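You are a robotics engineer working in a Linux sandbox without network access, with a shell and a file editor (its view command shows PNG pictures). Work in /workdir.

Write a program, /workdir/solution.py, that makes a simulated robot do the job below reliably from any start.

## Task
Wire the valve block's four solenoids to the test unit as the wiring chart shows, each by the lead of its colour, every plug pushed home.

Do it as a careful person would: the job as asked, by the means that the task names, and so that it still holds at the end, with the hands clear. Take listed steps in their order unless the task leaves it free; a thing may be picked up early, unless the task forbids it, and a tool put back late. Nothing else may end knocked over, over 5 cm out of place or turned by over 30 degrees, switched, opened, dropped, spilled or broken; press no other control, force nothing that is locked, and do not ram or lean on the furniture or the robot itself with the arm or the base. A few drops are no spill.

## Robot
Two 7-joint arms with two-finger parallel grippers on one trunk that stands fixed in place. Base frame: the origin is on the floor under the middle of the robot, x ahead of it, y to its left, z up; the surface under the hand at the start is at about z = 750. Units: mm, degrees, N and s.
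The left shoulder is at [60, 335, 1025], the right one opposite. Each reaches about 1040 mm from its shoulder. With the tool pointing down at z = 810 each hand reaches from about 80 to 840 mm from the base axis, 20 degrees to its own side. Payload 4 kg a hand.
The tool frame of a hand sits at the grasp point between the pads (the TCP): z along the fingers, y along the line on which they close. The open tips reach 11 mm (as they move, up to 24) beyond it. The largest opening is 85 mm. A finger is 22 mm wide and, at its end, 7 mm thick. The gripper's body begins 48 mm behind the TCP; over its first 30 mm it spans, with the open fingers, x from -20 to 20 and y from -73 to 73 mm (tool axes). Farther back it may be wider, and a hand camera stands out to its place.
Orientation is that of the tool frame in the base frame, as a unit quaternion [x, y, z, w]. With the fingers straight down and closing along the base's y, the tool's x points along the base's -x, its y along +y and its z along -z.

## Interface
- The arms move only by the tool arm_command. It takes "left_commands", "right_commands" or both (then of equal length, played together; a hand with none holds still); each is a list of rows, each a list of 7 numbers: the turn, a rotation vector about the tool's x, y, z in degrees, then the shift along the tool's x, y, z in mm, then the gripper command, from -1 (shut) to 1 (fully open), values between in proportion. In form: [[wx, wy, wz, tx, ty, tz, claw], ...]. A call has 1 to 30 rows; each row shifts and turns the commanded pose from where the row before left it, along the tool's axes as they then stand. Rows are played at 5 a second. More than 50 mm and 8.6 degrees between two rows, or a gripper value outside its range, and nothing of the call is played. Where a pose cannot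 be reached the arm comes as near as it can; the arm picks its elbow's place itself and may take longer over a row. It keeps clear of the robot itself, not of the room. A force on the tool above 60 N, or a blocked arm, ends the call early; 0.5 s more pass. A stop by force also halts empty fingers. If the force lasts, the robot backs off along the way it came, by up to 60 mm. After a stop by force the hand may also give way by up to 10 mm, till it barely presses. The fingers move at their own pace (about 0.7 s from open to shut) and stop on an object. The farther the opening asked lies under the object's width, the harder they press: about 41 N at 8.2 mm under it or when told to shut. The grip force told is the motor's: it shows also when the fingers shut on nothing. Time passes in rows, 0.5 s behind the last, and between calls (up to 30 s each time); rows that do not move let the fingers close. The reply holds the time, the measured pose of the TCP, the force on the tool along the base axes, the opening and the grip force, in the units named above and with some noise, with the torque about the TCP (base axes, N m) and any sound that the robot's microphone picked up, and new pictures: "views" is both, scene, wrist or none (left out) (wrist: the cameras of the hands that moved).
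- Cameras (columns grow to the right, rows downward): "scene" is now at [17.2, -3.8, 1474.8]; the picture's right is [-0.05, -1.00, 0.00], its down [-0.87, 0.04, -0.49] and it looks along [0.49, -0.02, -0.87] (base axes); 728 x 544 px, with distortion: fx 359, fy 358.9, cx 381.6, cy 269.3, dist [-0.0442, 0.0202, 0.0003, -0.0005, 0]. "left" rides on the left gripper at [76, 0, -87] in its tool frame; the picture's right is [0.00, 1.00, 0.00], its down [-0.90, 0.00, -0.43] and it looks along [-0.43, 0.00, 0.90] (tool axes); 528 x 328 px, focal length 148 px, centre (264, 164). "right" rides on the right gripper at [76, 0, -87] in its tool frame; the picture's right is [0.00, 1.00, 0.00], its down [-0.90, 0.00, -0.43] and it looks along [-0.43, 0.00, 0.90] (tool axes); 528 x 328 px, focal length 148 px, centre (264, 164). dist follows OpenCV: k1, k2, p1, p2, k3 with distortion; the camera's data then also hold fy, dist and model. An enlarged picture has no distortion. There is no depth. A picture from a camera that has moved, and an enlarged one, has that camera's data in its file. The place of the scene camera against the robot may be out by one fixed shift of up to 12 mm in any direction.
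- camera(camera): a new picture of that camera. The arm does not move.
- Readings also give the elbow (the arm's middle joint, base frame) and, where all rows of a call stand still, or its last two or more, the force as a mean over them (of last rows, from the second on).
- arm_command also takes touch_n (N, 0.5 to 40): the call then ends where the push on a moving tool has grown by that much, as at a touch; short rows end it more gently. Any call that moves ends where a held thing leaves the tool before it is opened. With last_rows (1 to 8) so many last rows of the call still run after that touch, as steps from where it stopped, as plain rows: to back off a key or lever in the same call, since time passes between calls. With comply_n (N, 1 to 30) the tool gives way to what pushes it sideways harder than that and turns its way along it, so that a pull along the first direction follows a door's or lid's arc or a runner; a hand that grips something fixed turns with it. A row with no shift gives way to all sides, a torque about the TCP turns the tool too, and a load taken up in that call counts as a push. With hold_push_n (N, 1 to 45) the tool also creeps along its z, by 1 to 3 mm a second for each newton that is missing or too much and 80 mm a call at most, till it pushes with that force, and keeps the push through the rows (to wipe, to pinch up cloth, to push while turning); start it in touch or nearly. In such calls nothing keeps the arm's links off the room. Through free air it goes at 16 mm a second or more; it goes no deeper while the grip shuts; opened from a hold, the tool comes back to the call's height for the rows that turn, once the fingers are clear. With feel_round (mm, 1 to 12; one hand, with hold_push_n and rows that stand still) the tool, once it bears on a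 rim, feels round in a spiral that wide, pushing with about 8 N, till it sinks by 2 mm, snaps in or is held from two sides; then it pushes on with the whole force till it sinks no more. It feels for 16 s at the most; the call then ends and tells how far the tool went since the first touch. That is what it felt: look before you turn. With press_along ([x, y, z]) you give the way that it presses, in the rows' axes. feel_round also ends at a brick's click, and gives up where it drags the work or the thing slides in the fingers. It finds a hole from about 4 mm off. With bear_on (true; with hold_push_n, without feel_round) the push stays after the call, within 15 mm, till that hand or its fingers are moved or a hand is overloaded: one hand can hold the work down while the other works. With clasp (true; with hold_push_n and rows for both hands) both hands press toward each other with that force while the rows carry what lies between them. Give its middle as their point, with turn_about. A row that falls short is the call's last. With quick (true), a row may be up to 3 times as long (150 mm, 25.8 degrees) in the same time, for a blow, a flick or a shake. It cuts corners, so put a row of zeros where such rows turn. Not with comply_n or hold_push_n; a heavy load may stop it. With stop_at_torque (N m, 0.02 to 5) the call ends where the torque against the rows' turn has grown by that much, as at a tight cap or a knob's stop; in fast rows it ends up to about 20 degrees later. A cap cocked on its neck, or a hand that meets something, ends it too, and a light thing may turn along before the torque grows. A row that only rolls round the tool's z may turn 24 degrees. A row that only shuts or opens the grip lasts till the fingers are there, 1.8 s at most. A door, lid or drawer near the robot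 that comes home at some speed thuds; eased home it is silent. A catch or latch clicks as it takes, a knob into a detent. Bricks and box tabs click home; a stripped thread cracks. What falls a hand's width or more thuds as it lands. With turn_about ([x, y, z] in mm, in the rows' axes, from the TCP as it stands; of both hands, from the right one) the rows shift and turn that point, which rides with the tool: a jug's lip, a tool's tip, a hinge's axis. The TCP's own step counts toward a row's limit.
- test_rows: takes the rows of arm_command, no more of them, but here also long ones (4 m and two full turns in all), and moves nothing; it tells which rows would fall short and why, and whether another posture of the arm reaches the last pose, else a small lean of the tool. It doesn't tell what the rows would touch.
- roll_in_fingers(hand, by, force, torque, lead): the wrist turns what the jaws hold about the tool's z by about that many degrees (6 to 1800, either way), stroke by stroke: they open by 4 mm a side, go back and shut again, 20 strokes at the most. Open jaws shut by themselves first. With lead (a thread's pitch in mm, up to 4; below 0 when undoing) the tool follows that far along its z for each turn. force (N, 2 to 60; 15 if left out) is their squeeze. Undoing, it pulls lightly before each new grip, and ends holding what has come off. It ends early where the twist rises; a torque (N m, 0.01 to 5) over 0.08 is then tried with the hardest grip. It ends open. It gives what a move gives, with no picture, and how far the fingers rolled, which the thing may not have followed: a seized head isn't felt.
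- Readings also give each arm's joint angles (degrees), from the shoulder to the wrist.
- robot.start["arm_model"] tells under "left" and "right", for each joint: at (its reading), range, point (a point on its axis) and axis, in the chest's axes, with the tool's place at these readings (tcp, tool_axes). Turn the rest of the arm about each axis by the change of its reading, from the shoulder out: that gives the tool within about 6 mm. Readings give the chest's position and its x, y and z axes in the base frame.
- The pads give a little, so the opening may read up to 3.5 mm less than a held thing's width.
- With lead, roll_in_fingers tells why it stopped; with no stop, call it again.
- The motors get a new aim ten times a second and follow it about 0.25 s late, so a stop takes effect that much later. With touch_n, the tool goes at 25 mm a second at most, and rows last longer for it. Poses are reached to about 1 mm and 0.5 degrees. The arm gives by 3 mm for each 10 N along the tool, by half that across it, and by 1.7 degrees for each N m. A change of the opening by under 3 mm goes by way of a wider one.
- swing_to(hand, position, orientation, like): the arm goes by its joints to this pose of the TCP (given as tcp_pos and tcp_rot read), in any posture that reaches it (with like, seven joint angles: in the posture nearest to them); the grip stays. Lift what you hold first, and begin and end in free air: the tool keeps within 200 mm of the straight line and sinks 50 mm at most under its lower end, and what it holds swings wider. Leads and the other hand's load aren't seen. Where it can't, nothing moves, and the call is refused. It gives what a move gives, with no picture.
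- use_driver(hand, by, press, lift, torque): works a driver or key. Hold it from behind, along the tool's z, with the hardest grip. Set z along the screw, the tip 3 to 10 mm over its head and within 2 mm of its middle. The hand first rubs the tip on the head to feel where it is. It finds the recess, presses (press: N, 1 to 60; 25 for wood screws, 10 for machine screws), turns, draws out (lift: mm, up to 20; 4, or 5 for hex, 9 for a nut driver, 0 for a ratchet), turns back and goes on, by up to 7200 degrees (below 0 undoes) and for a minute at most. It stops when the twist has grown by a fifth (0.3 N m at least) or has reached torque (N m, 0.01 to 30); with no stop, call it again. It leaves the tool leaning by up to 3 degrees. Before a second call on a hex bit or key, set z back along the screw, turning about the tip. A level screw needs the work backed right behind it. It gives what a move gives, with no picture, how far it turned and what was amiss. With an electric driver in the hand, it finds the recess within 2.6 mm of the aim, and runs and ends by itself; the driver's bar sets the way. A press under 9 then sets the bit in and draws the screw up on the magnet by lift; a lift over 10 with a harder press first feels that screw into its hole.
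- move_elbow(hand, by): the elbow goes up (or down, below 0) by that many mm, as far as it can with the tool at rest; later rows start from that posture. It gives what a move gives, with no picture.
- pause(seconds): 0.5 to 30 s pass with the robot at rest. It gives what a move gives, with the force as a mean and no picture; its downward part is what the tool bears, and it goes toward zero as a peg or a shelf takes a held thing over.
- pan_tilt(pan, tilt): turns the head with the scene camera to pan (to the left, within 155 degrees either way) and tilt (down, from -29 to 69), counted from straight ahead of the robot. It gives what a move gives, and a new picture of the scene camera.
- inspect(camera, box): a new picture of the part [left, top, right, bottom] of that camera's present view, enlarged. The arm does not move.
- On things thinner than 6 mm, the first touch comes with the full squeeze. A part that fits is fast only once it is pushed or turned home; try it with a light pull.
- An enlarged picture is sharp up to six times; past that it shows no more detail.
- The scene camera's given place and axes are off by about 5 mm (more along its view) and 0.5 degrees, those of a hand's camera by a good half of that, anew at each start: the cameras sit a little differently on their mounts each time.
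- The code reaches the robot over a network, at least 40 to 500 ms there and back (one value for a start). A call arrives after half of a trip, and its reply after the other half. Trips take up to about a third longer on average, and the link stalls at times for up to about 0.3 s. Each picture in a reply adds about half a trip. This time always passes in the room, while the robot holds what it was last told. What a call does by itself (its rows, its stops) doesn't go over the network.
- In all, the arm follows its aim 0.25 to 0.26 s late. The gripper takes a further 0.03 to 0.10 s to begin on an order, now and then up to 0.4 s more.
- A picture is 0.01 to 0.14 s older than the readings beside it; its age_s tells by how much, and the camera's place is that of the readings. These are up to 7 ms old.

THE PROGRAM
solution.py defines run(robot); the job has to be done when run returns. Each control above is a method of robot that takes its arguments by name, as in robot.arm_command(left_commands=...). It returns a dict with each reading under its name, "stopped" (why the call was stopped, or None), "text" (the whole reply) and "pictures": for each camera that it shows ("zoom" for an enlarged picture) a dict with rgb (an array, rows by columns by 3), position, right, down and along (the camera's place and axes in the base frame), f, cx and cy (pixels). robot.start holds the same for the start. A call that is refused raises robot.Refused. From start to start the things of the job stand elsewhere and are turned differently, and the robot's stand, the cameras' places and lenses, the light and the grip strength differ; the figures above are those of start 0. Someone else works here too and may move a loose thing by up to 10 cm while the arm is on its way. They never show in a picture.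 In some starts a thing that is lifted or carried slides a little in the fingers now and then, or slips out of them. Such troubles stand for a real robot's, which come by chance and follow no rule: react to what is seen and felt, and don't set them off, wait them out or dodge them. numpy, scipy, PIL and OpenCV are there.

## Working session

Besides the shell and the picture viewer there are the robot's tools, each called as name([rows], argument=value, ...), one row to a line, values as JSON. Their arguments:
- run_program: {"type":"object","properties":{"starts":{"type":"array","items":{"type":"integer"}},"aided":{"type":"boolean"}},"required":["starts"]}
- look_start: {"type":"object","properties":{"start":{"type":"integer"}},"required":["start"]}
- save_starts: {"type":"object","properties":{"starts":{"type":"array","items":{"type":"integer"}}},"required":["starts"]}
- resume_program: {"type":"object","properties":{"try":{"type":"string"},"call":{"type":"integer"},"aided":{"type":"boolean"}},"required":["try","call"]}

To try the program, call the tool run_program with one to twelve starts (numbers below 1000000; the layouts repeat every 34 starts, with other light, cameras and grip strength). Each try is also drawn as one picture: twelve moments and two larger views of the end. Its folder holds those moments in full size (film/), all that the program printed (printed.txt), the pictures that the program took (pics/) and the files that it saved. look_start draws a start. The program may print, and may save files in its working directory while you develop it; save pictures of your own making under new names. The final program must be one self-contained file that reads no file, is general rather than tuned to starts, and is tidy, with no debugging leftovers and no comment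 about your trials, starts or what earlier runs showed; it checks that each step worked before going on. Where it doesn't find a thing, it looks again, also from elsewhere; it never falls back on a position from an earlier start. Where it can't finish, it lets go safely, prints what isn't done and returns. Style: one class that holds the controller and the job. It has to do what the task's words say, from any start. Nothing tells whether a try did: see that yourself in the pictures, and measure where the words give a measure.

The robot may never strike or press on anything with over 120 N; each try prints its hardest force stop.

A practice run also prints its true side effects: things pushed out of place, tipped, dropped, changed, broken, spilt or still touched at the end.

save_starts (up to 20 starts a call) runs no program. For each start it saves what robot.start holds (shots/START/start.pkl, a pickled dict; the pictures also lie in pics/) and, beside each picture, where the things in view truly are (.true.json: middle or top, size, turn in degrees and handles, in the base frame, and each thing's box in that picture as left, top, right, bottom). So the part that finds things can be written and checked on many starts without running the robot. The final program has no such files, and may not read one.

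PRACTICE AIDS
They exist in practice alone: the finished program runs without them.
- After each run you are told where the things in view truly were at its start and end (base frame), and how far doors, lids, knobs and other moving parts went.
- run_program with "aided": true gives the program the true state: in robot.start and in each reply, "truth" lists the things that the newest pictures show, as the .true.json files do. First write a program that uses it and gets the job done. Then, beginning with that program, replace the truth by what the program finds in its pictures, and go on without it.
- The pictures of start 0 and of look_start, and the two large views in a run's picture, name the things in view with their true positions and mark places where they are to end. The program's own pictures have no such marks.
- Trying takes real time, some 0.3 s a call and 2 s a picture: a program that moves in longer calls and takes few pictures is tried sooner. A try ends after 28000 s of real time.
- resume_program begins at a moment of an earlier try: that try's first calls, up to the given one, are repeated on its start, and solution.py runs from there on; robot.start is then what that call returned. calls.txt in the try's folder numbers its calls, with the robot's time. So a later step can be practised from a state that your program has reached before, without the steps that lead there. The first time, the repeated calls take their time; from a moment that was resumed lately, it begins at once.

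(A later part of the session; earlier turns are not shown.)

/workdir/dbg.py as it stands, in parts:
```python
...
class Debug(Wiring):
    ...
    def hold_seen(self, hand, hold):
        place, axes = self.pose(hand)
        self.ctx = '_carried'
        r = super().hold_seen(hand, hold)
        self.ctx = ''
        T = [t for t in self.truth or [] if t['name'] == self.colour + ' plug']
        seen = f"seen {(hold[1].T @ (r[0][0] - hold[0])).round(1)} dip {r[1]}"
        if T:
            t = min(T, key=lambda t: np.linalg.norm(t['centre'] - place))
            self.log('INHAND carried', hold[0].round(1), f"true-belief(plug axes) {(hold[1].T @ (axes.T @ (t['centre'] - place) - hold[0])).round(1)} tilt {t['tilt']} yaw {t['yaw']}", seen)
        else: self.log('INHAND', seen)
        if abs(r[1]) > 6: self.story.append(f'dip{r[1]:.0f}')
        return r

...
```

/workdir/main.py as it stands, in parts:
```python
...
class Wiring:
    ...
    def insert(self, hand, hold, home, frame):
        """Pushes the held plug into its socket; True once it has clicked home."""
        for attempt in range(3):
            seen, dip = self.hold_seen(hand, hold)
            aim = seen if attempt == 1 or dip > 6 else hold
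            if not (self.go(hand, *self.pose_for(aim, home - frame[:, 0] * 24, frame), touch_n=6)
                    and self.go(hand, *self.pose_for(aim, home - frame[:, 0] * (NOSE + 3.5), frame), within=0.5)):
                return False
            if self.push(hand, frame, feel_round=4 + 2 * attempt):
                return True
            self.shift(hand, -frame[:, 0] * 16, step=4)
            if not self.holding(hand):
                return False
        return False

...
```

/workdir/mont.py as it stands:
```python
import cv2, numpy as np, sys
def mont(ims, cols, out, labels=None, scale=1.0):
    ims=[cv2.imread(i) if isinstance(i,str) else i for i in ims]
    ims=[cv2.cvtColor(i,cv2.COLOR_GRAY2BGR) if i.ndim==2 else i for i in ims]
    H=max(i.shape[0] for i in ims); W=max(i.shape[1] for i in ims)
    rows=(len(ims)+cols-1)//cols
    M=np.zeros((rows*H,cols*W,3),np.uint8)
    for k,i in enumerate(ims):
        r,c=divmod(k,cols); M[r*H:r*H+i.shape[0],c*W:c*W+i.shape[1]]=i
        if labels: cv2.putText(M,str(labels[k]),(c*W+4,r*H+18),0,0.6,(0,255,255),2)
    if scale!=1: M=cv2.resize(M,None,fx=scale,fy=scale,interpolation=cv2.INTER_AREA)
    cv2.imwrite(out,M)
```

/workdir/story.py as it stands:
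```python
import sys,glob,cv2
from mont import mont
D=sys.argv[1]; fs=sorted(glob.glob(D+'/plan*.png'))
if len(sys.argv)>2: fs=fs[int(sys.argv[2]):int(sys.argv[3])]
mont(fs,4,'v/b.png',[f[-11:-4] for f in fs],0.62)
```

```bash
cd /workdir && cp main.py solution.py; grep -hE "INHAND|INSERT" runs/020_*/log.txt | cut -c1-170
```

```text
INHAND carried [-1.3  0.  24.4] true-belief(plug axes) [ 0.4  0.1 -0.5] tilt 93 yaw -90.0 seen [ 2.   0.  -1.5] dip -1.0
INSERT True off [0.3 0.2 0.6]
INHAND carried [-1.4  0.  25.6] true-belief(plug axes) [0.5 0.7 2.1] tilt 78 yaw -90.0 seen [0.8 0.  1.8] dip 13.0
INSERT True off [ 0.5 -0.1 -1.8]
INHAND carried [-1.7  0.  28.4] true-belief(plug axes) [ 0.9 -0.   1.5] tilt 80 yaw -90.0 seen [ 2.3  0.  -0. ] dip 9.0
INSERT True off [-0.6  1.2  0.7]
INHAND carried [-1.1  0.  25.7] true-belief(plug axes) [ 1.4 -0.1  1.3] tilt 73 yaw -90.0 seen [2.3 0.  0.3] dip 17.0
INSERT True off [-0.4  1.  -0.2]
INHAND carried [-1.   0.  25.9] true-belief(plug axes) [0.  0.  1.8] tilt 77 yaw -90.0 seen [1.4 0.  1.5] dip 14.0
INSERT True off [ 1.2 -0.1 -1.6]
INHAND carried [-1.7  0.  25.4] true-belief(plug axes) [ 1.1 -0.3  1.4] tilt 77 yaw -89.0 seen [1.7 0.  1.2] dip 13.0
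INSERT True off [-0.5  1.  -0.6]
INHAND carried [-0.8  0.  24.6] true-belief(plug axes) [0.4 0.7 2.1] tilt 81 yaw -90.0 seen [ 3.2  0.  -1.2] dip 6.0
INHAND carried [-0.8  0.  24.6] true-belief(plug axes) [ 1.2 -0.2  1.8] tilt 76 yaw -90.0 seen [ 3.2  0.  -0.3] dip 6.0
INSERT True off [-1.1  0.9  0.6]
INHAND carried [-1.   0.  26.3] true-belief(plug axes) [0.4 0.4 2.1] tilt 74 yaw -90.0 seen [0.2 0.  2.4] dip 18.0
INSERT True off [ 1.1 -0.  -1.8]
INHAND carried [-2.1  0.  25.1] true-belief(plug axes) [1.4 0.4 2.3] tilt 77 yaw -89.0 seen [1.7 0.  0.9] dip 13.0
INSERT True off [-0.8 -0.  -0.8]
INHAND carried [-1.3  0.  24.4] true-belief(plug axes) [0.3 0.3 2.7] tilt 81 yaw -91.0 seen [-0.1  0.   2.7] dip 11.0
INSERT True off [ 1.4 -0.4 -2.6]
INHAND carried [-1.1  0.  25.8] true-belief(plug axes) [ 0.8 -0.3  2.9] tilt 72 yaw -90.0 seen [2.  0.  1.5] dip 17.0
INSERT True off [ 1.4 -0.2 -1.9]
INHAND carried [-1.   0.  25.5] true-belief(plug axes) [ 0.6 -0.2  2.6] tilt 76 yaw -90.0 seen [1.7 0.  1.2] dip 14.0
INSERT True off [ 0.  -0.  -0.3]
INHAND carried [-1.4  0.  25.1] true-belief(plug axes) [ 0.5 -0.4  2.6] tilt 77 yaw -89.0 seen [0.8 0.  1.2] dip 14.0
INSERT True off [ 0.6  0.3 -0.9]
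INHAND carried [-1.2  0.  29.1] true-belief(plug axes) [-0.7  0.8 -2.7] tilt 85 yaw -90.0 seen [-2.2  0.  -1.2] dip 7.0
INSERT True off [ 2.3 -0.1  1. ]
INHAND carried [-1.3  0.  26.7] true-belief(plug axes) [ 0.5 -0.1  2.4] tilt 73 yaw -89.0 seen [2.3 0.  0.3] dip 16.0
INSERT True off [ 0.4  0.  -0.4]
INHAND carried [-1.3  0.  25.8] true-belief(plug axes) [-0.1 -0.2  2.6] tilt 76 yaw -91.0 seen [0.5 0.  2.4] dip 14.0
INSERT True off [ 1.2 -0.2 -2. ]
```

```bash
cd /workdir && sed -i 's/if attempt == 1 or dip > 6 else hold/if attempt == 1 or dip > 4 else hold/' main.py && sed -i 's/if abs(r\[1\]) > 6: self.story/if r[1] > 4 or r[1] < -8: self.story/' dbg.py && cat main.py dbg.py > solution.py && python -c "import solution" && cp main.py main_v4.py && du -sh runs && df -h . | tail -1
```

```text
4.7G	runs
/dev/vda        252G  6.1G   76G   8% /
```

run_program(starts=[104,105,106,107,108,109,110,111,112,113,114,115], aided=true)

```text
start 104: the program ran to its end; ended at 532 s after 285 calls; force stops 0; side effects: none; picture: runs/021_start104/film.png
truly, at the start (base frame, mm): red lead middle [468.0, -264.0, 755.0]; red plug middle [513.0, -21.0, 758.0], turned -8.0 degrees; red plug middle [417.0, -507.0, 758.0], turned 170.0 degrees; yellow lead middle [483.0, -51.0, 755.0]; yellow plug middle [530.0, 193.0, 758.0], turned -10.0 degrees; yellow plug middle [425.0, -291.0, 758.0], turned 170.0 degrees; blue lead middle [483.0, -109.0, 754.0]; blue plug middle [427.0, 130.0, 758.0], turned 12.0 degrees; blue plug middle [534.0, -350.0, 758.0], turned -167.0 degrees; white lead middle [484.0, -144.0, 756.0]; white plug middle [481.0, 103.0, 758.0], turned 4.0 degrees; white plug middle [481.0, -390.0, 758.0], turned -179.0 degrees;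 apply piston middle [545.0, -623.0, 757.0], turned -90.0 degrees; splined hub middle [420.0, -640.0, 774.0], turned -90.0 degrees; pinion washer middle [425.0, 310.0, 762.0], turned -90.0 degrees; needle bearing middle [485.0, 310.0, 760.0], turned -90.0 degrees
truly, at the end (base frame, mm): red lead middle [495.0, -129.0, 768.0]; red plug middle [572.0, 61.0, 792.0], turned -88.0 degrees; red plug middle [572.0, -286.0, 793.0], turned -90.0 degrees; yellow lead middle [500.0, -180.0, 772.0]; yellow plug middle [572.0, 14.0, 792.0], turned -88.0 degrees; yellow plug middle [572.0, -381.0, 792.0], turned -92.0 degrees; blue lead middle [476.0, -119.0, 771.0]; blue plug middle [572.0, -34.0, 792.0], turned -89.0 degrees; blue plug middle [572.0, -238.0, 792.0], turned -88.0 degrees; white lead middle [487.0, -162.0, 774.0]; white plug middle [572.0, -82.0, 792.0], turned -91.0 degrees; white plug middle [572.0, -333.0, 792.0], turned -92.0 degrees; planet carrier middle [495.0, 565.0, 786.0], turned -90.0 degrees; pinion washer middle [425.0, 430.0, 762.0], turned -90.0 degrees; pin cap middle [370.0, 430.0, 755.0], turned -90.0 degrees; splined hub middle [420.0, -640.0, 774.0], turned -90.0 degrees
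seated 8 elbow 1251.0 aside-r0 aside-y1 aside-b1 w1 y1 y0 b1 b0 w0 r0 r1

start 105: the program ran to its end; ended at 584 s after 304 calls; force stops 0; side effects: none; picture: runs/021_start105/film.png
truly, at the start (base frame, mm): red lead middle [265.0, -62.0, 753.0]; red plug middle [282.0, 185.0, 758.0], turned -4.0 degrees; red plug middle [247.0, -309.0, 758.0], turned 176.0 degrees; yellow lead middle [418.0, -160.0, 754.0]; yellow plug middle [367.0, 73.0, 758.0], turned 0.0 degrees; yellow plug middle [475.0, -393.0, 758.0], turned -177.0 degrees; blue lead middle [506.0, -54.0, 753.0]; blue plug middle [505.0, 194.0, 758.0], turned 0.0 degrees; blue plug middle [507.0, -302.0, 758.0], turned -180.0 degrees; white lead middle [421.0, -91.0, 753.0]; white plug middle [458.0, 155.0, 758.0], turned -8.0 degrees; white plug middle [386.0, -337.0, 758.0], turned 179.0 degrees; needle bearing middle [435.0, 410.0, 760.0], turned -90.0 degrees; pinion washer middle [375.0, 410.0, 762.0], turned -90.0 degrees; planet pinion middle [500.0, 400.0, 760.0], turned -90.0 degrees; pin cap middle [320.0, 410.0, 755.0], turned -90.0 degrees
truly, at the end (base frame, mm): red lead middle [427.0, -7.0, 775.0]; red plug middle [522.0, 162.0, 792.0], turned -90.0 degrees; red plug middle [522.0, -186.0, 792.0], turned -91.0 degrees; yellow lead middle [448.0, -82.0, 778.0]; yellow plug middle [522.0, 114.0, 792.0], turned -88.0 degrees; yellow plug middle [522.0, -281.0, 792.0], turned -92.0 degrees; blue lead middle [404.0, -17.0, 768.0]; blue plug middle [522.0, 66.0, 792.0], turned -90.0 degrees; blue plug middle [522.0, -138.0, 792.0], turned -90.0 degrees; white lead middle [406.0, -102.0, 769.0]; white plug middle [522.0, 18.0, 793.0], turned -90.0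 degrees; white plug middle [522.0, -234.0, 792.0], turned -90.0 degrees; lugged steel plate middle [396.0, -665.0, 812.0], turned -90.0 degrees; splined hub middle [370.0, -540.0, 774.0], turned -90.0 degrees; lugged steel plate middle [436.0, -665.0, 812.0], turned -90.0 degrees; pinion washer middle [375.0, 470.0, 762.0], turned -90.0 degrees
seated 8 elbow 1311.3 aside-b0E aside-b1E aside-y0 aside-w0 b1 dip5 y0 y1 r1@30 dip-13 w1 w0 r0 b0

start 106: the program ran to its end; ended at 570 s after 301 calls; force stops 0; side effects: none; picture: runs/021_start106/film.png
truly, at the start (base frame, mm): red lead middle [346.0, -228.0, 753.0]; red plug middle [359.0, 19.0, 758.0], turned -3.0 degrees; red plug middle [334.0, -476.0, 758.0], turned 177.0 degrees; yellow lead middle [521.0, -35.0, 753.0]; yellow plug middle [486.0, 210.0, 758.0], turned 8.0 degrees; yellow plug middle [556.0, -281.0, 758.0], turned -172.0 degrees; blue lead middle [420.0, -153.0, 753.0]; blue plug middle [411.0, 95.0, 758.0], turned 2.0 degrees; blue plug middle [428.0, -400.0, 758.0], turned -178.0 degrees; white lead middle [492.0, -102.0, 754.0]; white plug middle [538.0, 130.0, 758.0], turned -17.0 degrees; white plug middle [533.0, -340.0, 758.0], turned -163.0 degrees; pinion washer middle [425.0, 310.0, 762.0], turned -90.0 degrees; needle bearing middle [485.0, 310.0, 760.0], turned -90.0 degrees; planet pinion middle [550.0, 300.0, 760.0], turned -90.0 degrees; pin cap middle [370.0, 310.0, 755.0], turned -90.0 degrees
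truly, at the end (base frame, mm): red lead middle [477.0, -108.0, 774.0]; red plug middle [572.0, 61.0, 792.0], turned -89.0 degrees; red plug middle [572.0, -286.0, 793.0], turned -91.0 degrees; yellow lead middle [502.0, -185.0, 776.0]; yellow plug middle [572.0, 14.0, 793.0], turned -89.0 degrees; yellow plug middle [572.0, -382.0, 792.0], turned -91.0 degrees; blue lead middle [451.0, -124.0, 770.0]; blue plug middle [572.0, -34.0, 793.0], turned -90.0 degrees; blue plug middle [572.0, -238.0, 793.0], turned -90.0 degrees; white lead middle [461.0, -189.0, 766.0]; white plug middle [572.0, -82.0, 793.0], turned -90.0 degrees; white plug middle [572.0, -334.0, 792.0], turned -90.0 degrees; planet carrier middle [495.0, 565.0, 786.0], turned -90.0 degrees; pinion washer middle [425.0, 430.0, 762.0], turned -90.0 degrees; pin cap middle [370.0, 430.0, 755.0], turned -90.0 degrees; needle bearing middle [485.0, 430.0, 760.0], turned -90.0 degrees
seated 8 elbow 1252.4 aside-y1E aside-w0E w1 aside-w0E y1 draw-y0 y0 w0 r0 r1 b0 b1

start 107: the program ran to its end; ended at 400 s after 209 calls; force stops 0; side effects: none; picture: runs/021_start107/film.png
truly, at the start (base frame, mm): red lead middle [236.0, 8.0, 753.0]; red plug middle [238.0, 256.0, 758.0], turned 0.0 degrees; red plug middle [234.0, -240.0, 758.0], turned 180.0 degrees; yellow lead middle [315.0, -93.0, 753.0]; yellow plug middle [289.0, 154.0, 758.0], turned 6.0 degrees; yellow plug middle [342.0, -340.0, 758.0], turned -174.0 degrees; blue lead middle [358.0, -12.0, 753.0]; blue plug middle [332.0, 234.0, 758.0], turned 6.0 degrees; blue plug middle [384.0, -259.0, 758.0], turned -174.0 degrees; white lead middle [445.0, -149.0, 753.0]; white plug middle [431.0, 98.0, 758.0],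 turned 3.0 degrees; white plug middle [460.0, -397.0, 758.0], turned -177.0 degrees; wiring chart middle [754.0, -75.0, 883.0], turned -88.0 degrees; apply piston middle [495.0, -573.0, 757.0], turned -90.0 degrees; splined hub middle [370.0, -590.0, 774.0], turned -90.0 degrees; planet pinion middle [500.0, 350.0, 760.0], turned -90.0 degrees
truly, at the end (base frame, mm): red lead middle [427.0, -57.0, 776.0]; red plug middle [522.0, 112.0, 792.0], turned -90.0 degrees; red plug middle [522.0, -236.0, 792.0], turned -91.0 degrees; yellow lead middle [447.0, -133.0, 778.0]; yellow plug middle [522.0, 64.0, 792.0], turned -89.0 degrees; yellow plug middle [522.0, -331.0, 792.0], turned -92.0 degrees; blue lead middle [400.0, -90.0, 767.0]; blue plug middle [522.0, 16.0, 792.0], turned -89.0 degrees; blue plug middle [522.0, -188.0, 792.0], turned -90.0 degrees; white lead middle [414.0, -133.0, 768.0]; white plug middle [522.0, -32.0, 792.0], turned -90.0 degrees; white plug middle [522.0, -284.0, 792.0], turned -90.0 degrees; pinion washer middle [375.0, 480.0, 762.0], turned -90.0 degrees; needle bearing middle [435.0, 480.0, 760.0], turned -90.0 degrees; planet carrier middle [445.0, 615.0, 786.0], turned -90.0 degrees; pinion washer middle [375.0, 420.0, 762.0], turned -90.0 degrees
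seated 8 elbow 1307.4 b1 b0 y1 r1@22 w1 y0 w0 r0

start 108: the program ran to its end; ended at 634 s after 350 calls; force stops 0; side effects: none; picture: runs/021_start108/film.png
truly, at the start (base frame, mm): red lead middle [452.0, -71.0, 753.0]; red plug middle [524.0, 167.0, 758.0], turned -8.0 degrees; red plug middle [385.0, -310.0, 758.0], turned 173.0 degrees; yellow lead middle [307.0, 80.0, 753.0]; yellow plug middle [332.0, 327.0, 758.0], turned -6.0 degrees; yellow plug middle [281.0, -166.0, 758.0], turned 174.0 degrees; blue lead middle [478.0, -39.0, 754.0]; blue plug middle [409.0, 198.0, 758.0], turned 18.0 degrees; blue plug middle [516.0, -281.0, 758.0], turned -168.0 degrees; white lead middle [508.0, 56.0, 753.0]; white plug middle [499.0, 303.0, 758.0], turned 2.0 degrees; white plug middle [519.0, -191.0, 758.0], turned -178.0 degrees; planet pinion middle [500.0, 500.0, 760.0], turned -90.0 degrees; needle bearing middle [435.0, 510.0, 760.0], turned -90.0 degrees; pinion washer middle [375.0, 510.0, 762.0], turned -90.0 degrees; pin cap middle [320.0, 510.0, 755.0], turned -90.0 degrees
truly, at the end (base frame, mm): red lead middle [429.0, 93.0, 770.0]; red plug middle [522.0, 262.0, 792.0], turned -90.0 degrees; red plug middle [522.0, -86.0, 793.0], turned -91.0 degrees; yellow lead middle [447.0, 17.0, 780.0]; yellow plug middle [522.0, 214.0, 792.0], turned -88.0 degrees; yellow plug middle [522.0, -182.0, 793.0], turned -90.0 degrees; blue lead middle [460.0, 28.0, 790.0]; blue plug middle [522.0, 166.0, 792.0], turned -90.0 degrees; blue plug middle [530.0, -110.0, 773.0], turned -173.0 degrees; white lead middle [406.0, 2.0, 768.0]; white plug middle [522.0, 118.0, 793.0], turned -90.0 degrees; white plug middle [522.0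, -133.0, 792.0], turned -92.0 degrees; lugged steel plate middle [396.0, -565.0, 812.0], turned -90.0 degrees; lugged steel plate middle [436.0, -565.0, 812.0], turned -90.0 degrees; lugged steel plate middle [476.0, -565.0, 812.0], turned -90.0 degrees; lugged steel plate middle [516.0, -565.0, 812.0], turned -90.0 degrees
Not done: the blue lead is not plugged into the valve block.
seated 7 elbow 1295.2 aside-r0E aside-w0E aside-w1E b0 r0 draw-r1 aside-b1 y0 w1 dip13 r1 aside-w0E draw-b1 y1 w0 draw-b1 draw-b1 draw-b1 draw-b1 draw-b1 draw-b1 draw-b1

start 109: the program ran to its end; ended at 438 s after 219 calls; force stops 0; side effects: none; picture: runs/021_start109/film.png
truly, at the start (base frame, mm): red lead middle [402.0, 27.0, 753.0]; red plug middle [379.0, 274.0, 758.0], turned 5.0 degrees; red plug middle [424.0, -220.0, 758.0], turned -175.0 degrees; yellow lead middle [312.0, -68.0, 753.0]; yellow plug middle [279.0, 178.0, 758.0], turned 8.0 degrees; yellow plug middle [346.0, -314.0, 758.0], turned -172.0 degrees; blue lead middle [393.0, -121.0, 753.0]; blue plug middle [400.0, 127.0, 758.0], turned 0.0 degrees; blue plug middle [385.0, -369.0, 758.0], turned 178.0 degrees; white lead middle [516.0, -120.0, 753.0]; white plug middle [507.0, 128.0, 758.0], turned 2.0 degrees; white plug middle [526.0, -368.0, 758.0], turned -178.0 degrees; wiring chart middle [774.0, -97.0, 883.0], turned -86.0 degrees; apply piston middle [495.0, -523.0, 757.0], turned -90.0 degrees; splined hub middle [370.0, -540.0, 774.0], turned -90.0 degrees; planet pinion middle [500.0, 400.0, 760.0], turned -90.0 degrees
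truly, at the end (base frame, mm): red lead middle [428.0, -3.0, 770.0]; red plug middle [522.0, 162.0, 792.0], turned -89.0 degrees; red plug middle [521.0, -185.0, 792.0], turned -94.0 degrees; yellow lead middle [448.0, -83.0, 778.0]; yellow plug middle [522.0, 114.0, 792.0], turned -89.0 degrees; yellow plug middle [522.0, -281.0, 792.0], turned -91.0 degrees; blue lead middle [400.0, -26.0, 768.0]; blue plug middle [522.0, 66.0, 792.0], turned -90.0 degrees; blue plug middle [522.0, -138.0, 792.0], turned -90.0 degrees; white lead middle [417.0, -88.0, 765.0]; white plug middle [522.0, 18.0, 792.0], turned -91.0 degrees; white plug middle [522.0, -234.0, 792.0], turned -89.0 degrees; lugged steel plate middle [396.0, -665.0, 812.0], turned -90.0 degrees; splined hub middle [370.0, -540.0, 774.0], turned -90.0 degrees; lugged steel plate middle [436.0, -665.0, 812.0], turned -90.0 degrees; pinion washer middle [375.0, 470.0, 762.0], turned -90.0 degrees
seated 8 elbow 1327.6 aside-w0E r1 y1 dip-11 w0 dip5 w1 b0 r0 y0 b1

start 110: the program ran to its end; ended at 457 s after 261 calls; force stops 0; side effects: none; picture: runs/021_start110/film.png
truly, at the start (base frame, mm): red lead middle [259.0, -4.0, 753.0]; red plug middle [270.0, 243.0, 758.0], turned -3.0 degrees; red plug middle [247.0, -252.0, 758.0], turned 177.0 degrees; yellow lead middle [389.0, 47.0, 754.0]; yellow plug middle [426.0, 292.0, 758.0], turned -9.0 degrees; yellow plug middle [349.0, -198.0, 758.0], turned 171.0 degrees; blue lead middle [379.0, -16.0, 753.0]; blue plug middle [355.0, 226.0, 758.0], turned -1.0 degrees; blue plug middle [397.0, -257.0, 758.0], turned 174.0 degrees; white lead middle [413.0, -93.0, 753.0]; white plug middle [426.0, 154.0, 758.0], turned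 -3.0 degrees; white plug middle [400.0, -341.0, 758.0], turned 178.0 degrees; wiring chart middle [773.0, -26.0, 883.0], turned -94.0 degrees; planet pinion middle [500.0, 400.0, 760.0], turned -90.0 degrees
truly, at the end (base frame, mm): red lead middle [427.0, -6.0, 776.0]; red plug middle [522.0, 162.0, 793.0], turned -90.0 degrees; red plug middle [522.0, -186.0, 792.0], turned -91.0 degrees; yellow lead middle [449.0, -82.0, 778.0]; yellow plug middle [521.0, 113.0, 793.0], turned -89.0 degrees; yellow plug middle [522.0, -282.0, 792.0], turned -92.0 degrees; blue lead middle [406.0, -47.0, 769.0]; blue plug middle [522.0, 66.0, 792.0], turned -90.0 degrees; blue plug middle [522.0, -138.0, 793.0], turned -90.0 degrees; white lead middle [408.0, -92.0, 768.0]; white plug middle [522.0, 18.0, 792.0], turned -90.0 degrees; white plug middle [522.0, -234.0, 793.0], turned -90.0 degrees; lugged steel plate middle [396.0, -665.0, 812.0], turned -90.0 degrees; splined hub middle [370.0, -540.0, 774.0], turned -90.0 degrees; lugged steel plate middle [436.0, -665.0, 812.0], turned -90.0 degrees; pinion washer middle [375.0, 470.0, 762.0], turned -90.0 degrees
seated 8 elbow 1312.0 y1 draw-y0 aside-y0 r1@22 b1 !pick(30) b0 w0 y0 r0 w1 b1

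start 111: the program ran to its end; ended at 536 s after 257 calls; force stops 0; side effects: none; picture: runs/021_start111/film.png
truly, at the start (base frame, mm): red lead middle [368.0, -41.0, 753.0]; red plug middle [321.0, 202.0, 758.0], turned 12.0 degrees; red plug middle [409.0, -283.0, 758.0], turned -174.0 degrees; yellow lead middle [360.0, 109.0, 753.0]; yellow plug middle [328.0, 356.0, 758.0], turned 10.0 degrees; yellow plug middle [383.0, -138.0, 758.0], turned -178.0 degrees; blue lead middle [518.0, 129.0, 753.0]; blue plug middle [482.0, 374.0, 758.0], turned 8.0 degrees; blue plug middle [553.0, -117.0, 758.0], turned -172.0 degrees; white lead middle [506.0, -7.0, 753.0]; white plug middle [480.0, 240.0, 758.0], turned 6.0 degrees; white plug middle [533.0, -253.0, 758.0], turned -174.0 degrees; pinion washer middle [425.0, 510.0, 762.0], turned -90.0 degrees; needle bearing middle [485.0, 510.0, 760.0], turned -90.0 degrees; pin cap middle [370.0, 510.0, 755.0], turned -90.0 degrees; planet pinion middle [550.0, 500.0, 760.0], turned -90.0 degrees
truly, at the end (base frame, mm): red lead middle [477.0, 92.0, 776.0]; red plug middle [572.0, 262.0, 792.0], turned -90.0 degrees; red plug middle [572.0, -86.0, 792.0], turned -90.0 degrees; yellow lead middle [498.0, 18.0, 784.0]; yellow plug middle [572.0, 214.0, 792.0], turned -90.0 degrees; yellow plug middle [571.0, -181.0, 793.0], turned -92.0 degrees; blue lead middle [453.0, 83.0, 767.0]; blue plug middle [572.0, 166.0, 793.0], turned -90.0 degrees; blue plug middle [572.0, -38.0, 792.0], turned -90.0 degrees; white lead middle [458.0, 3.0, 768.0]; white plug middle [572.0, 118.0, 792.0], turned -90.0 degrees; white plug middle [572.0, -134.0, 792.0], turned -90.0 degrees; lugged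 steel plate middle [446.0, -565.0, 812.0], turned -90.0 degrees; lugged steel plate middle [486.0, -565.0, 812.0], turned -90.0 degrees; lugged steel plate middle [526.0, -565.0, 812.0], turned -90.0 degrees; pinion washer middle [425.0, 510.0, 762.0], turned -90.0 degrees
seated 8 elbow 1290.4 aside-b1E w1 b1 y1 w0 b0 r1 aside-r0E r0 dip5 y0

start 112: the program ran to its end; ended at 500 s after 258 calls; force stops 0; side effects: none; picture: runs/021_start112/film.png
truly, at the start (base frame, mm): red lead middle [368.0, 22.0, 753.0]; red plug middle [344.0, 269.0, 758.0], turned 6.0 degrees; red plug middle [392.0, -224.0, 758.0], turned -174.0 degrees; yellow lead middle [474.0, -47.0, 754.0]; yellow plug middle [430.0, 194.0, 758.0], turned 5.0 degrees; yellow plug middle [496.0, -288.0, 758.0], turned 176.0 degrees; blue lead middle [449.0, 25.0, 754.0]; blue plug middle [479.0, 269.0, 758.0], turned -8.0 degrees; blue plug middle [443.0, -222.0, 758.0], turned 177.0 degrees; white lead middle [514.0, -26.0, 753.0]; white plug middle [532.0, 221.0, 758.0], turned -5.0 degrees; white plug middle [473.0, -270.0, 758.0], turned 168.0 degrees; pinion washer middle [425.0, 360.0, 762.0], turned -90.0 degrees; needle bearing middle [485.0, 360.0, 760.0], turned -90.0 degrees; planet pinion middle [550.0, 350.0, 760.0], turned -90.0 degrees; pin cap middle [370.0, 360.0, 755.0], turned -90.0 degrees
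truly, at the end (base frame, mm): red lead middle [477.0, -57.0, 776.0]; red plug middle [572.0, 112.0, 792.0], turned -90.0 degrees; red plug middle [572.0, -235.0, 792.0], turned -91.0 degrees; yellow lead middle [498.0, -133.0, 779.0]; yellow plug middle [572.0, 64.0, 792.0], turned -90.0 degrees; yellow plug middle [572.0, -331.0, 792.0], turned -92.0 degrees; blue lead middle [451.0, -96.0, 766.0]; blue plug middle [572.0, 16.0, 792.0], turned -89.0 degrees; blue plug middle [572.0, -188.0, 792.0], turned -90.0 degrees; white lead middle [462.0, -135.0, 767.0]; white plug middle [572.0, -32.0, 792.0], turned -90.0 degrees; white plug middle [572.0, -283.0, 792.0], turned -91.0 degrees; pinion washer middle [425.0, 480.0, 762.0], turned -90.0 degrees; splined hub middle [420.0, -590.0, 774.0], turned -90.0 degrees; pin cap middle [370.0, 480.0, 755.0], turned -90.0 degrees; pinion washer middle [425.0, 420.0, 762.0], turned -90.0 degrees
seated 8 elbow 1285.8 b1 aside-y1E w1 b0 r1 y1 y0 w0 r0

start 113: the program ran to its end; ended at 467 s after 259 calls; force stops 0; side effects: none; picture: runs/021_start113/film.png
truly, at the start (base frame, mm): red lead middle [511.0, -129.0, 753.0]; red plug middle [519.0, 119.0, 758.0], turned -2.0 degrees; red plug middle [502.0, -377.0, 758.0], turned 178.0 degrees; yellow lead middle [382.0, -21.0, 753.0]; yellow plug middle [392.0, 226.0, 758.0], turned -2.0 degrees; yellow plug middle [371.0, -269.0, 758.0], turned 178.0 degrees; blue lead middle [477.0, -58.0, 753.0]; blue plug middle [482.0, 190.0, 758.0], turned -1.0 degrees; blue plug middle [472.0, -306.0, 758.0], turned 179.0 degrees; white lead middle [587.0, 53.0, 753.0]; white plug middle [589.0, 301.0, 758.0], turned 0.0 degrees; white plug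 middle [585.0, -195.0, 758.0], turned 180.0 degrees; pinion washer middle [475.0, 410.0, 762.0], turned -90.0 degrees; pin cap middle [420.0, 410.0, 755.0], turned -90.0 degrees; needle bearing middle [535.0, 410.0, 760.0], turned -90.0 degrees; planet pinion middle [600.0, 400.0, 760.0], turned -90.0 degrees
truly, at the end (base frame, mm): red lead middle [530.0, -8.0, 767.0]; red plug middle [622.0, 162.0, 792.0], turned -89.0 degrees; red plug middle [622.0, -186.0, 793.0], turned -91.0 degrees; yellow lead middle [548.0, -83.0, 781.0]; yellow plug middle [622.0, 114.0, 793.0], turned -89.0 degrees; yellow plug middle [622.0, -282.0, 792.0], turned -91.0 degrees; blue lead middle [500.0, -24.0, 770.0]; blue plug middle [622.0, 66.0, 792.0], turned -90.0 degrees; blue plug middle [622.0, -138.0, 793.0], turned -90.0 degrees; white lead middle [507.0, -102.0, 766.0]; white plug middle [622.0, 18.0, 792.0], turned -90.0 degrees; white plug middle [622.0, -234.0, 792.0], turned -90.0 degrees; splined hub middle [470.0, -540.0, 774.0], turned -90.0 degrees; pin cap middle [420.0, 530.0, 755.0], turned -90.0 degrees; pin cap middle [420.0, 470.0, 755.0], turned -90.0 degrees; pinion washer middle [475.0, 530.0, 762.0], turned -90.0 degrees
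seated 8 elbow 1237.5 aside-w1E r0 r1 w1 draw-w0 w0 y1 y0 b0 b1

start 114: the program ran to its end; ended at 532 s after 299 calls; force stops 0; side effects: none; picture: runs/021_start114/film.png
truly, at the start (base frame, mm): red lead middle [264.0, 69.0, 753.0]; red plug middle [275.0, 316.0, 758.0], turned -3.0 degrees; red plug middle [253.0, -179.0, 758.0], turned 177.0 degrees; yellow lead middle [477.0, 128.0, 753.0]; yellow plug middle [445.0, 371.0, 758.0], turned 7.0 degrees; yellow plug middle [511.0, -116.0, 758.0], turned -174.0 degrees; blue lead middle [411.0, -14.0, 753.0]; blue plug middle [411.0, 234.0, 758.0], turned 0.0 degrees; blue plug middle [412.0, -262.0, 758.0], turned -180.0 degrees; white lead middle [506.0, 101.0, 754.0]; white plug middle [508.0, 345.0, 758.0], turned 19.0 degrees; white plug middle [446.0, -138.0, 758.0], turned 170.0 degrees; planet pinion middle [500.0, 500.0, 760.0], turned -90.0 degrees; needle bearing middle [435.0, 510.0, 760.0], turned -90.0 degrees; pinion washer middle [375.0, 510.0, 762.0], turned -90.0 degrees; pin cap middle [320.0, 510.0, 755.0], turned -90.0 degrees
truly, at the end (base frame, mm): red lead middle [427.0, 93.0, 776.0]; red plug middle [522.0, 262.0, 792.0], turned -89.0 degrees; red plug middle [522.0, -86.0, 792.0], turned -90.0 degrees; yellow lead middle [450.0, 17.0, 775.0]; yellow plug middle [521.0, 214.0, 793.0], turned -89.0 degrees; yellow plug middle [522.0, -181.0, 792.0], turned -91.0 degrees; blue lead middle [401.0, 72.0, 768.0]; blue plug middle [522.0, 166.0, 792.0], turned -90.0 degrees; blue plug middle [522.0, -38.0, 792.0], turned -90.0 degrees; white lead middle [408.0, 6.0, 766.0]; white plug middle [522.0, 118.0, 792.0], turned -90.0 degrees; white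 plug middle [522.0, -134.0, 792.0], turned -90.0 degrees; lugged steel plate middle [396.0, -565.0, 812.0], turned -90.0 degrees; lugged steel plate middle [436.0, -565.0, 812.0], turned -90.0 degrees; lugged steel plate middle [476.0, -565.0, 812.0], turned -90.0 degrees; lugged steel plate middle [516.0, -565.0, 812.0], turned -90.0 degrees
seated 8 elbow 1311.5 aside-y1E aside-w0E w1 aside-w0E y1 aside-y0E y0 w0 b0 b1 r0@30 r1

start 115: the program ran to its end; ended at 486 s after 255 calls; force stops 0; side effects: none; picture: runs/021_start115/film.png
truly, at the start (base frame, mm): red lead middle [295.0, -84.0, 753.0]; red plug middle [310.0, 164.0, 758.0], turned -3.0 degrees; red plug middle [280.0, -332.0, 758.0], turned 177.0 degrees; yellow lead middle [452.0, 4.0, 754.0]; yellow plug middle [423.0, 244.0, 758.0], turned -5.0 degrees; yellow plug middle [501.0, -237.0, 758.0], turned -171.0 degrees; blue lead middle [455.0, -149.0, 754.0]; blue plug middle [509.0, 77.0, 758.0], turned -37.0 degrees; blue plug middle [457.0, -394.0, 758.0], turned 179.0 degrees; white lead middle [415.0, -64.0, 753.0]; white plug middle [468.0, 174.0, 758.0], turned -20.0 degrees; white plug middle [375.0, -307.0, 758.0], turned 169.0 degrees; planet pinion middle [500.0, 400.0, 760.0], turned -90.0 degrees; needle bearing middle [435.0, 410.0, 760.0], turned -90.0 degrees; pinion washer middle [375.0, 410.0, 762.0], turned -90.0 degrees; planet pinion middle [500.0, 470.0, 760.0], turned -90.0 degrees
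truly, at the end (base frame, mm): red lead middle [427.0, -8.0, 778.0]; red plug middle [522.0, 162.0, 793.0], turned -89.0 degrees; red plug middle [522.0, -186.0, 793.0], turned -90.0 degrees; yellow lead middle [453.0, -82.0, 770.0]; yellow plug middle [522.0, 114.0, 792.0], turned -90.0 degrees; yellow plug middle [522.0, -281.0, 792.0], turned -92.0 degrees; blue lead middle [404.0, -53.0, 768.0]; blue plug middle [522.0, 66.0, 792.0], turned -90.0 degrees; blue plug middle [522.0, -138.0, 792.0], turned -89.0 degrees; white lead middle [407.0, -93.0, 769.0]; white plug middle [522.0, 18.0, 793.0], turned -90.0 degrees; white plug middle [522.0, -234.0, 792.0], turned -91.0 degrees; lugged steel plate middle [396.0, -665.0, 812.0], turned -90.0 degrees; splined hub middle [370.0, -540.0, 774.0], turned -90.0 degrees; lugged steel plate middle [436.0, -665.0, 812.0], turned -90.0 degrees; pinion washer middle [375.0, 470.0, 762.0], turned -90.0 degrees
seated 8 elbow 1310.7 aside-y1E aside-b0E LOST aside-b0E y1 b0 b1 w1 y0 w0 r0 r1
```

```bash
cd /workdir && cp main.py solution.py && grep -E "INSERT|PICK|SPOT|PULL|ASIDE|SURVEY|UNWIND|opt" runs/021_start108/log.txt | cut -c1-200 | sed -n 28,120p; python story.py runs/021_start108 3 16
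```

```text
  opt red 1 [(1.3, 'plug')]
  opt yellow 0 [(1.6, 'plug')]
  opt yellow 1 [(4.9, 'plug')]
  opt blue 0 [(-1.2, 'plug'), (-0.3, 'lay_')]
  opt blue 1 [(1.6, 'plug')]
  opt white 0 [(1.2, 'plug')]
  opt white 1 [(-2.0, 'lay_')]
ASIDE
SPOT [ 389. -172. -121.]
PICK right white 1 [ 519.5 -172.1  -82.3] (90.0, 14.0, 5.0, 9.3, 36.0)
UNWIND
SURVEY #83 plan024 red L505 [361, 157, 119] [382, -316, -107] | yellow L515 [330, 328, 85] [281, -168, -96] | blue L515 [407, 201, 99] [516, -281, -75] | white L510 [429, 308, 105] [391, -175, -117] o
  opt red 0 [(0.0, 'plug'), (0.8, 'lay_')]
  opt red 1 [(2.5, 'plug')]
  opt yellow 0 [(1.6, 'plug')]
  opt yellow 1 [(0.7, 'plug')]
  opt blue 0 [(-0.4, 'plug'), (-0.3, 'lay_')]
  opt blue 1 [(2.4, 'plug')]
  opt white 0 [(1.0, 'plug')]
  opt white 1 [(-0.2, 'plug')]
PICK left blue 0 [406.6 201.2  99.3] (0.0, 14.0, 2.0, 2.0, 30.0)
INSERT True off [ 2.9 -0.6  1.6]
SURVEY #107 plan028 red L510 [364, 175, 129] [388, -301, -103] | yellow L515 [330, 328, 85] [281, -168, -96] | blue L525 - [511, -261, -66] | white L510 [428, 308, 105] [390, -175, -115] out [-2]
  opt red 0 [(-0.8, 'plug'), (0.8, 'lay_')]
  opt red 1 [(2.4, 'plug')]
  opt yellow 0 [(0.8, 'plug')]
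  opt yellow 1 [(0.7, 'plug')]
  opt blue 1 [(0.9, 'plug')]
  opt white 0 [(1.0, 'plug')]
  opt white 1 [(-0.2, 'plug')]
PICK left red 0 [363.7 174.8 129.3] (0.0, 14.0, 2.0, 2.0, 30.0)
INSERT True off [ 2.2 -0.6  2.1]
UNWIND
SURVEY #133 plan032 red L545 - - | yellow L515 [330, 328, 85] [281, -168, -96] | blue L525 - [504, -244, -66] | white L510 [429, 308, 106] [389, -175, -111] out [-2, -2]
  opt red 1 [(-0.6, 'draw')]
  opt yellow 0 [(-0.0, 'plug')]
  opt yellow 1 [(10.7, 'plug')]
  opt blue 1 [(0.1, 'plug'), (2.0, 'lay_')]
  opt white 0 [(1.0, 'plug')]
  opt white 1 [(-0.2, 'plug')]
PULL red 1 ('right', 0, [418.0, -65.0, -97.0], [0.0, 140.0, 0.0])
SURVEY #154 plan035 red L525 - [409, -39, -89] | yellow L515 [330, 328, 85] [281, -168, -96] | blue L525 - [473, -112, -67] | white L505 [426, 315, 112] [363, -23, -172] out [-2, -2]
  opt red 1 [(4.2, 'draw')]
  opt yellow 0 [(-0.0, 'plug')]
  opt yellow 1 [(1.5, 'plug')]
  opt blue 1 [(0.3, 'plug'), (-0.3, 'lay_')]
  opt white 0 [(0.9, 'plug')]
  opt white 1 [(5.4, 'plug'), (0.8, 'lay_')]
ASIDE
SPOT [ 393. -142.  -90.]
PICK right blue 1 [ 473.5 -112.4  -66.7] (0.0, 14.0, 2.0, 2.0, 30.0)
SURVEY #173 plan038 red L530 - [385, -62, -85] | yellow L515 [330, 328, 85] [281, -168, -97] | blue L530 - [394, -146, -96] | white L505 [425, 316, 118] [327, -62, -166] out [-2, -1]
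  opt red 1 [(4.2, 'draw')]
  opt yellow 0 [(-0.0, 'plug')]
  opt yellow 1 [(2.3, 'plug')]
  opt blue 1 [(1.3, 'plug')]
  opt white 0 [(0.9, 'plug')]
  opt white 1 [(0.6, 'plug')]
PICK left yellow 0 [330.4 328.2  85. ] (0.0, 14.0, 2.0, 2.0, 30.0)
INSERT True off [ 2.6 -0.7  1.7]
SURVEY #196 plan042 red L530 - [385, -62, -85] | yellow L530 - [282, -163, -94] | blue L530 - [394, -146, -97] | white L505 [425, 316, 118] [327, -62, -165] out [-2, -2, -2]
  opt red 1 [(4.2, 'draw')]
  opt yellow 1 [(2.1, 'plug')]
  opt blue 1 [(1.3, 'plug')]
  opt white 0 [(0.9, 'plug')]
  opt white 1 [(0.6, 'plug')]
PICK right white 1 [ 326.9  -62.  -165.3] (0.0, 14.0, 2.0, 2.0, 30.0)
INSERT True off [ 3.9  0.1 -2.1]
SURVEY #221 plan046 red L530 - [385, -62, -85] | yellow L530 - [282, -163, -94] | blue L530 - [394, -146, -95] | white L525 [427, 294, 82] - out [-2, -2, -2, -2]
  opt red 1 [(-1.3, 'plug'), (-0.3, 'lay_')]
  opt yellow 1 [(1.3, 'plug')]
  opt blue 1 [(0.5, 'plug')]
  opt white 0 [(-0.6, 'draw')]
PICK right red 1 [385.  -62.2 -84.8] (0.0, 14.0, 2.0, 2.0, 30.0)
INSERT True off [0.8 0.1 0.3]
SURVEY #243 plan050 red L545 - - | yellow L530 - [281, -163, -94] | blue L470 - [540, -115, 174] | white L525 [427, 294, 82] - out [-2, 0, -2, -2, -1]
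  opt yellow 1 [(-0.3, 'plug')]
  opt blue 1 [(-0.6, 'draw')]
  opt white 0 [(-0.8, 'lay_'), (-0.6, 'draw')]
ASIDE
SPOT [387. 254.  92.]
PICK left white 0 [426.7 294.1  82. ] (-90.0, 14.0, 5.0, 9.3, 36.0)
SURVEY #262 plan053 red L545 - - | yellow L530 - [282, -163, -94] | blue L480 - [540, -115, 172] | white L525 [385, 255, 89] - out [-2, -1, -2, -1, -1]
  opt yellow 1 [(-0.3, 'plug')]
  opt blue 1 [(-0.6, 'draw')]
  opt white 0 [(0.5, 'plug')]
PULL blue 1 ('right', 0, [495.0, -20.0, -37.0], [-99.0, 99.0, 0.0])
SURVEY #267 plan056 red L545 - - | yellow L530 - [282, -163, -95] | blue L480 - [540, -115, 173] | white L530 [385, 255, 88] - out [-2, -2, -2, -1, -1]
  opt yellow 1 [(-0.3, 'plug')]
  opt blue 1 [(0.6, 'draw')]
  opt white 0 [(0.5, 'plug')]
PICK right yellow 1 [ 281.6 -163.1  -94.5] (0.0, 14.0, 2.0, 2.0, 30.0)
INSERT True off [2.  0.1 0.5]
```

View /workdir/v/b.png

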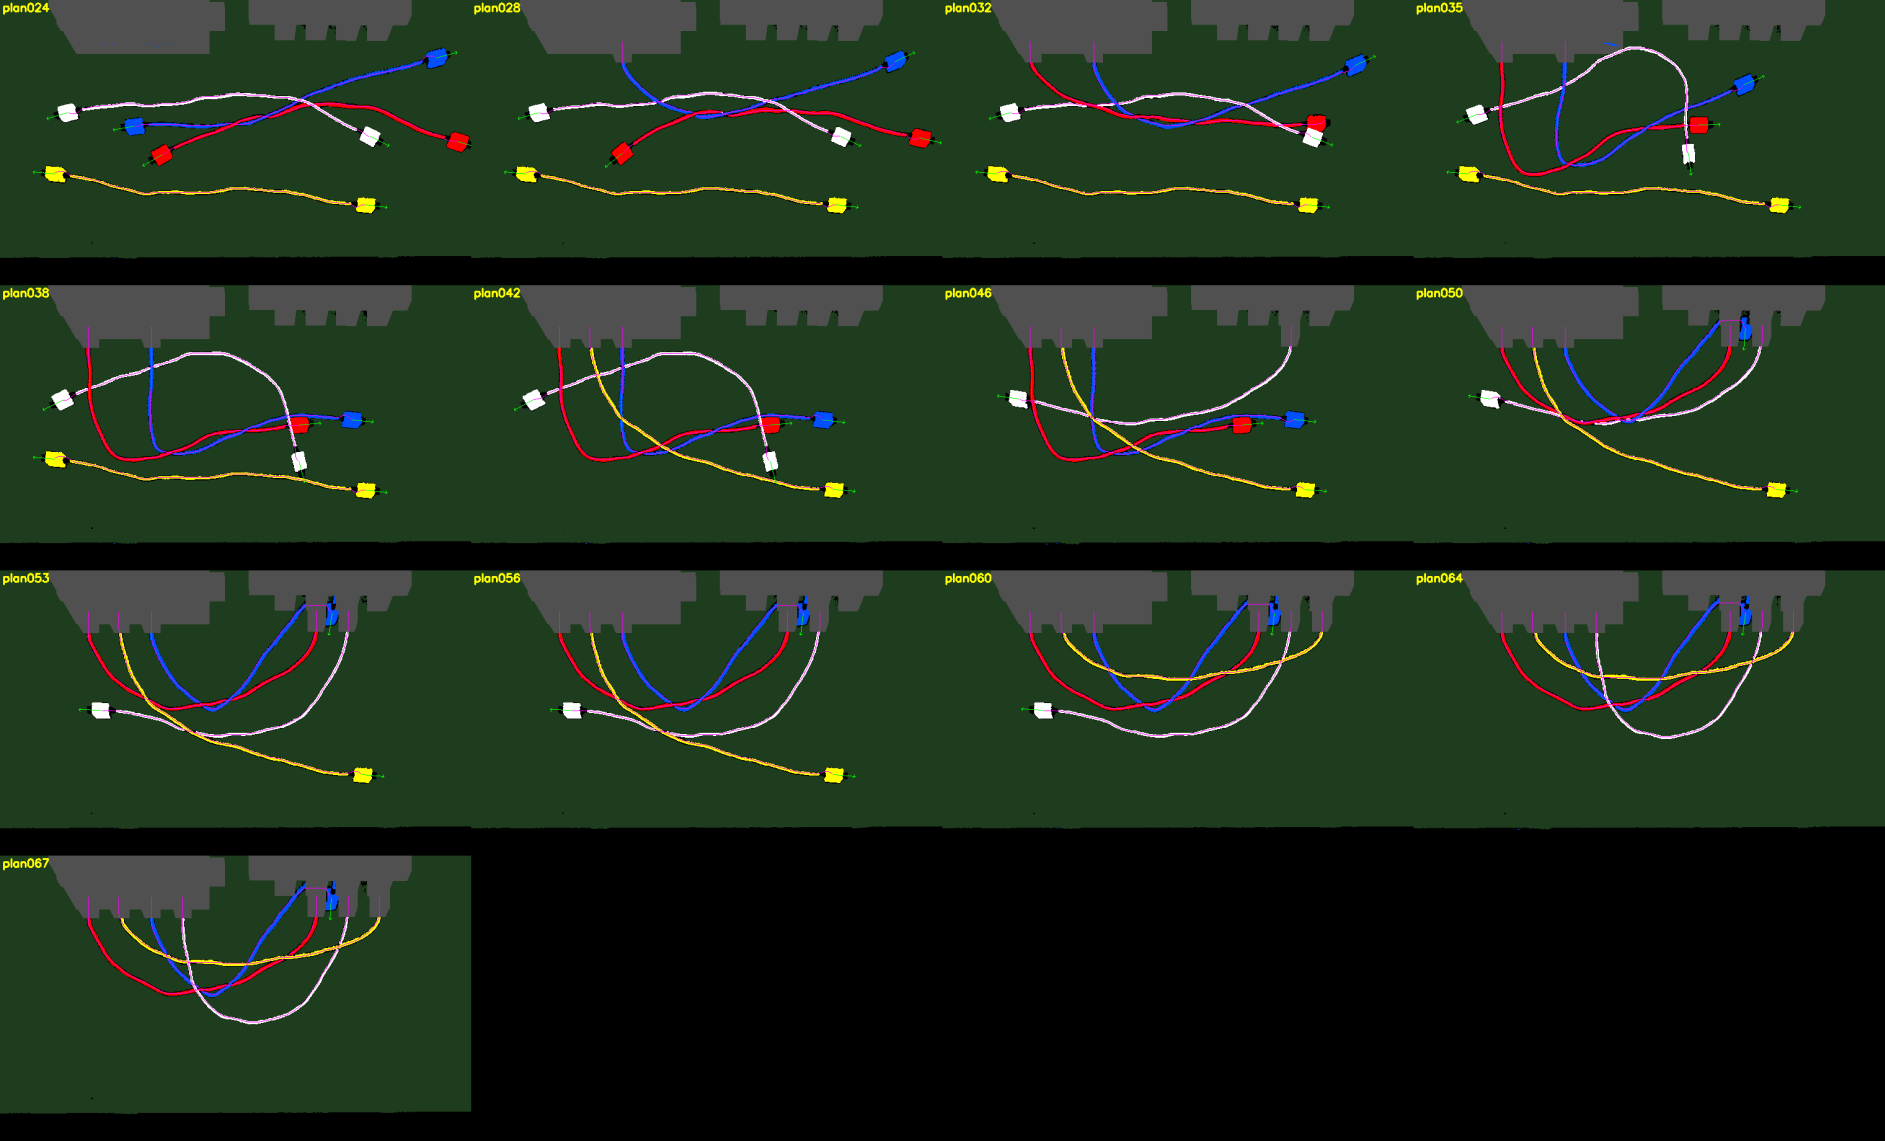

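```bash
cd /workdir && ls runs/021_start108/*.pkl | sed -n 44,70p | xargs -n1 basename | tr '\n' ' '; cat sheet.py; python sheet.py runs/021_start108 3 0.85 46 47 48 50 54 65; grep -A8 "PULL blue" runs/021_start108/log.txt | cut -c1-180 | sed -n 1,30p
```

```text
p044_right_carried.pkl p045_scene_survey.pkl p046_scene_survey.pkl p047_right_pick.pkl p048_right_carried.pkl p049_scene_survey.pkl p050_scene_survey.pkl p051_left_pick.pkl p052_scene_survey.pkl p053_scene_survey.pkl p054_right.pkl p055_scene_survey.pkl p056_scene_survey.pkl p057_right_pick.pkl p058_right_carried.pkl p059_scene_survey.pkl p060_scene_survey.pkl p061_left_pick.pkl p062_left_carried.pkl p063_scene_survey.pkl p064_scene_survey.pkl p065_left.pkl p066_scene_survey.pkl p067_scene_survey.pkl p068_left.pkl p069_scene_survey.pkl p070_scene_survey.pkl import sys, glob, pickle, cv2, numpy as np
from mont import mont
def sheet(files,cols=3,scale=1.0,out='v/b.png'):
    ims=[];lab=[]
    for f in files:
        if f.endswith('.pkl'): ims.append(pickle.load(open(f,'rb'))['rgb'][...,::-1].copy())
        else: ims.append(cv2.imread(f))
        lab.append(f.split('/')[-2][-7:]+' '+f.split('/')[-1][:-4])
    H=min(i.shape[0] for i in ims)
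    ims=[cv2.resize(i,(int(i.shape[1]*H/i.shape[0]),H),interpolation=cv2.INTER_AREA) for i in ims]
    mont(ims,cols,out,lab,scale)
if __name__=='__main__':
    D=sys.argv[1]; fs=[]
    for n in sys.argv[4:]:
        fs+=sorted(glob.glob(f'{D}/p{int(n):03d}_*.pkl')) if n.isdigit() else sorted(glob.glob(f'{D}/{n}'))
    sheet(fs,int(sys.argv[2]),float(sys.argv[3]))
PULL blue 1 ('right', 0, [495.0, -20.0, -37.0], [-99.0, 99.0, 0.0])
   #263 t463 arm_c r  [556.4, -63.0, 910.1] F[0.3, -0.1, 0.0] o16.0 j[15, 44, -26, 72, 19, 69, 102] e1330  
   pic p054_right
   #265 t467 arm_c r  [398.2, -502.4, 1077.8] F[0.5, 0.1, -0.2] o16.0 j[-39, 10, -15, 90, 2, 80, 135] e1438  
   pic p055_scene_survey
   pic p056_scene_survey
SURVEY #267 plan056 red L545 - - | yellow L530 - [282, -163, -95] | blue L480 - [540, -115, 173] | white L530 [385, 255, 88] - out [-2, -2, -2, -1, -1]
  opt yellow 1 [(-0.3, 'plug')]
  opt blue 1 [(0.6, 'draw')]
--
PULL blue 1 ('left', 0, [466.0, 7.0, -30.0], [-113.0, 113.0, 0.0])
   #316 t565 arm_c l  [533.2, -33.4, 909.6] F[-0.3, -0.9, -1.1] o16.1 j[23, 50, -34, 63, 26, 74, 156] e1301  
   pic p065_left
   #318 t569 arm_c l  [401.7, 500.6, 1077.9] F[0.2, 0.2, -0.2] o16.1 j[-33, 10, -8, 89, 1, 81, 135] e1444  
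   pic p066_scene_survey
   pic p067_scene_survey
SURVEY #320 plan067 red L545 - - | yellow L535 - - | blue L485 - [541, -114, 177] | white L545 - - out [-3, -2, -1, -2, -1, -2, -2]
  opt blue 1 [(1.8, 'draw')]
PULL blue 1 ('left', 0, [465.0, 8.0, -29.0], [-113.0, 113.0, 0.0])
   #321 t576 arm_c l  [530.8, -27.8, 906.1] F[0.5, 0.4, -0.9] o16.1 j[22, 49, -33, 65, 26, 73, 156] e1304  
   pic p068_left
   #323 t580 arm_c l  [402.7, 498.5, 1083.0] F[-0.2, -0.5, -0.1] o16.1 j[-34, 10, -9, 89, 1, 81, 135] e1439  
   pic p069_scene_survey
   pic p070_scene_survey
SURVEY #325 plan070 red L545 - - | yellow L535 - - | blue L485 - [541, -114, 178] | white L545 - - out [-2, -2, -1, -2, -1, -2, -2]
  opt blue 1 [(3.0, 'draw')]
PULL blue 1 ('left', 0, [465.0, 8.0, -29.0], [-113.0, 113.0, 0.0])
   #326 t586 arm_c l  [531.5, -29.1, 903.5] F[0.3, 0.3, -0.2] o16.1 j[22, 50, -34, 64, 26, 74, 156] e1301  
   pic p071_left
   #328 t590 arm_c l  [399.2, 501.6, 1080.6] F[-0.6, -0.5, -0.2] o16.1 j[-34, 10, -8, 89, 1, 81, 136] e1439  
```

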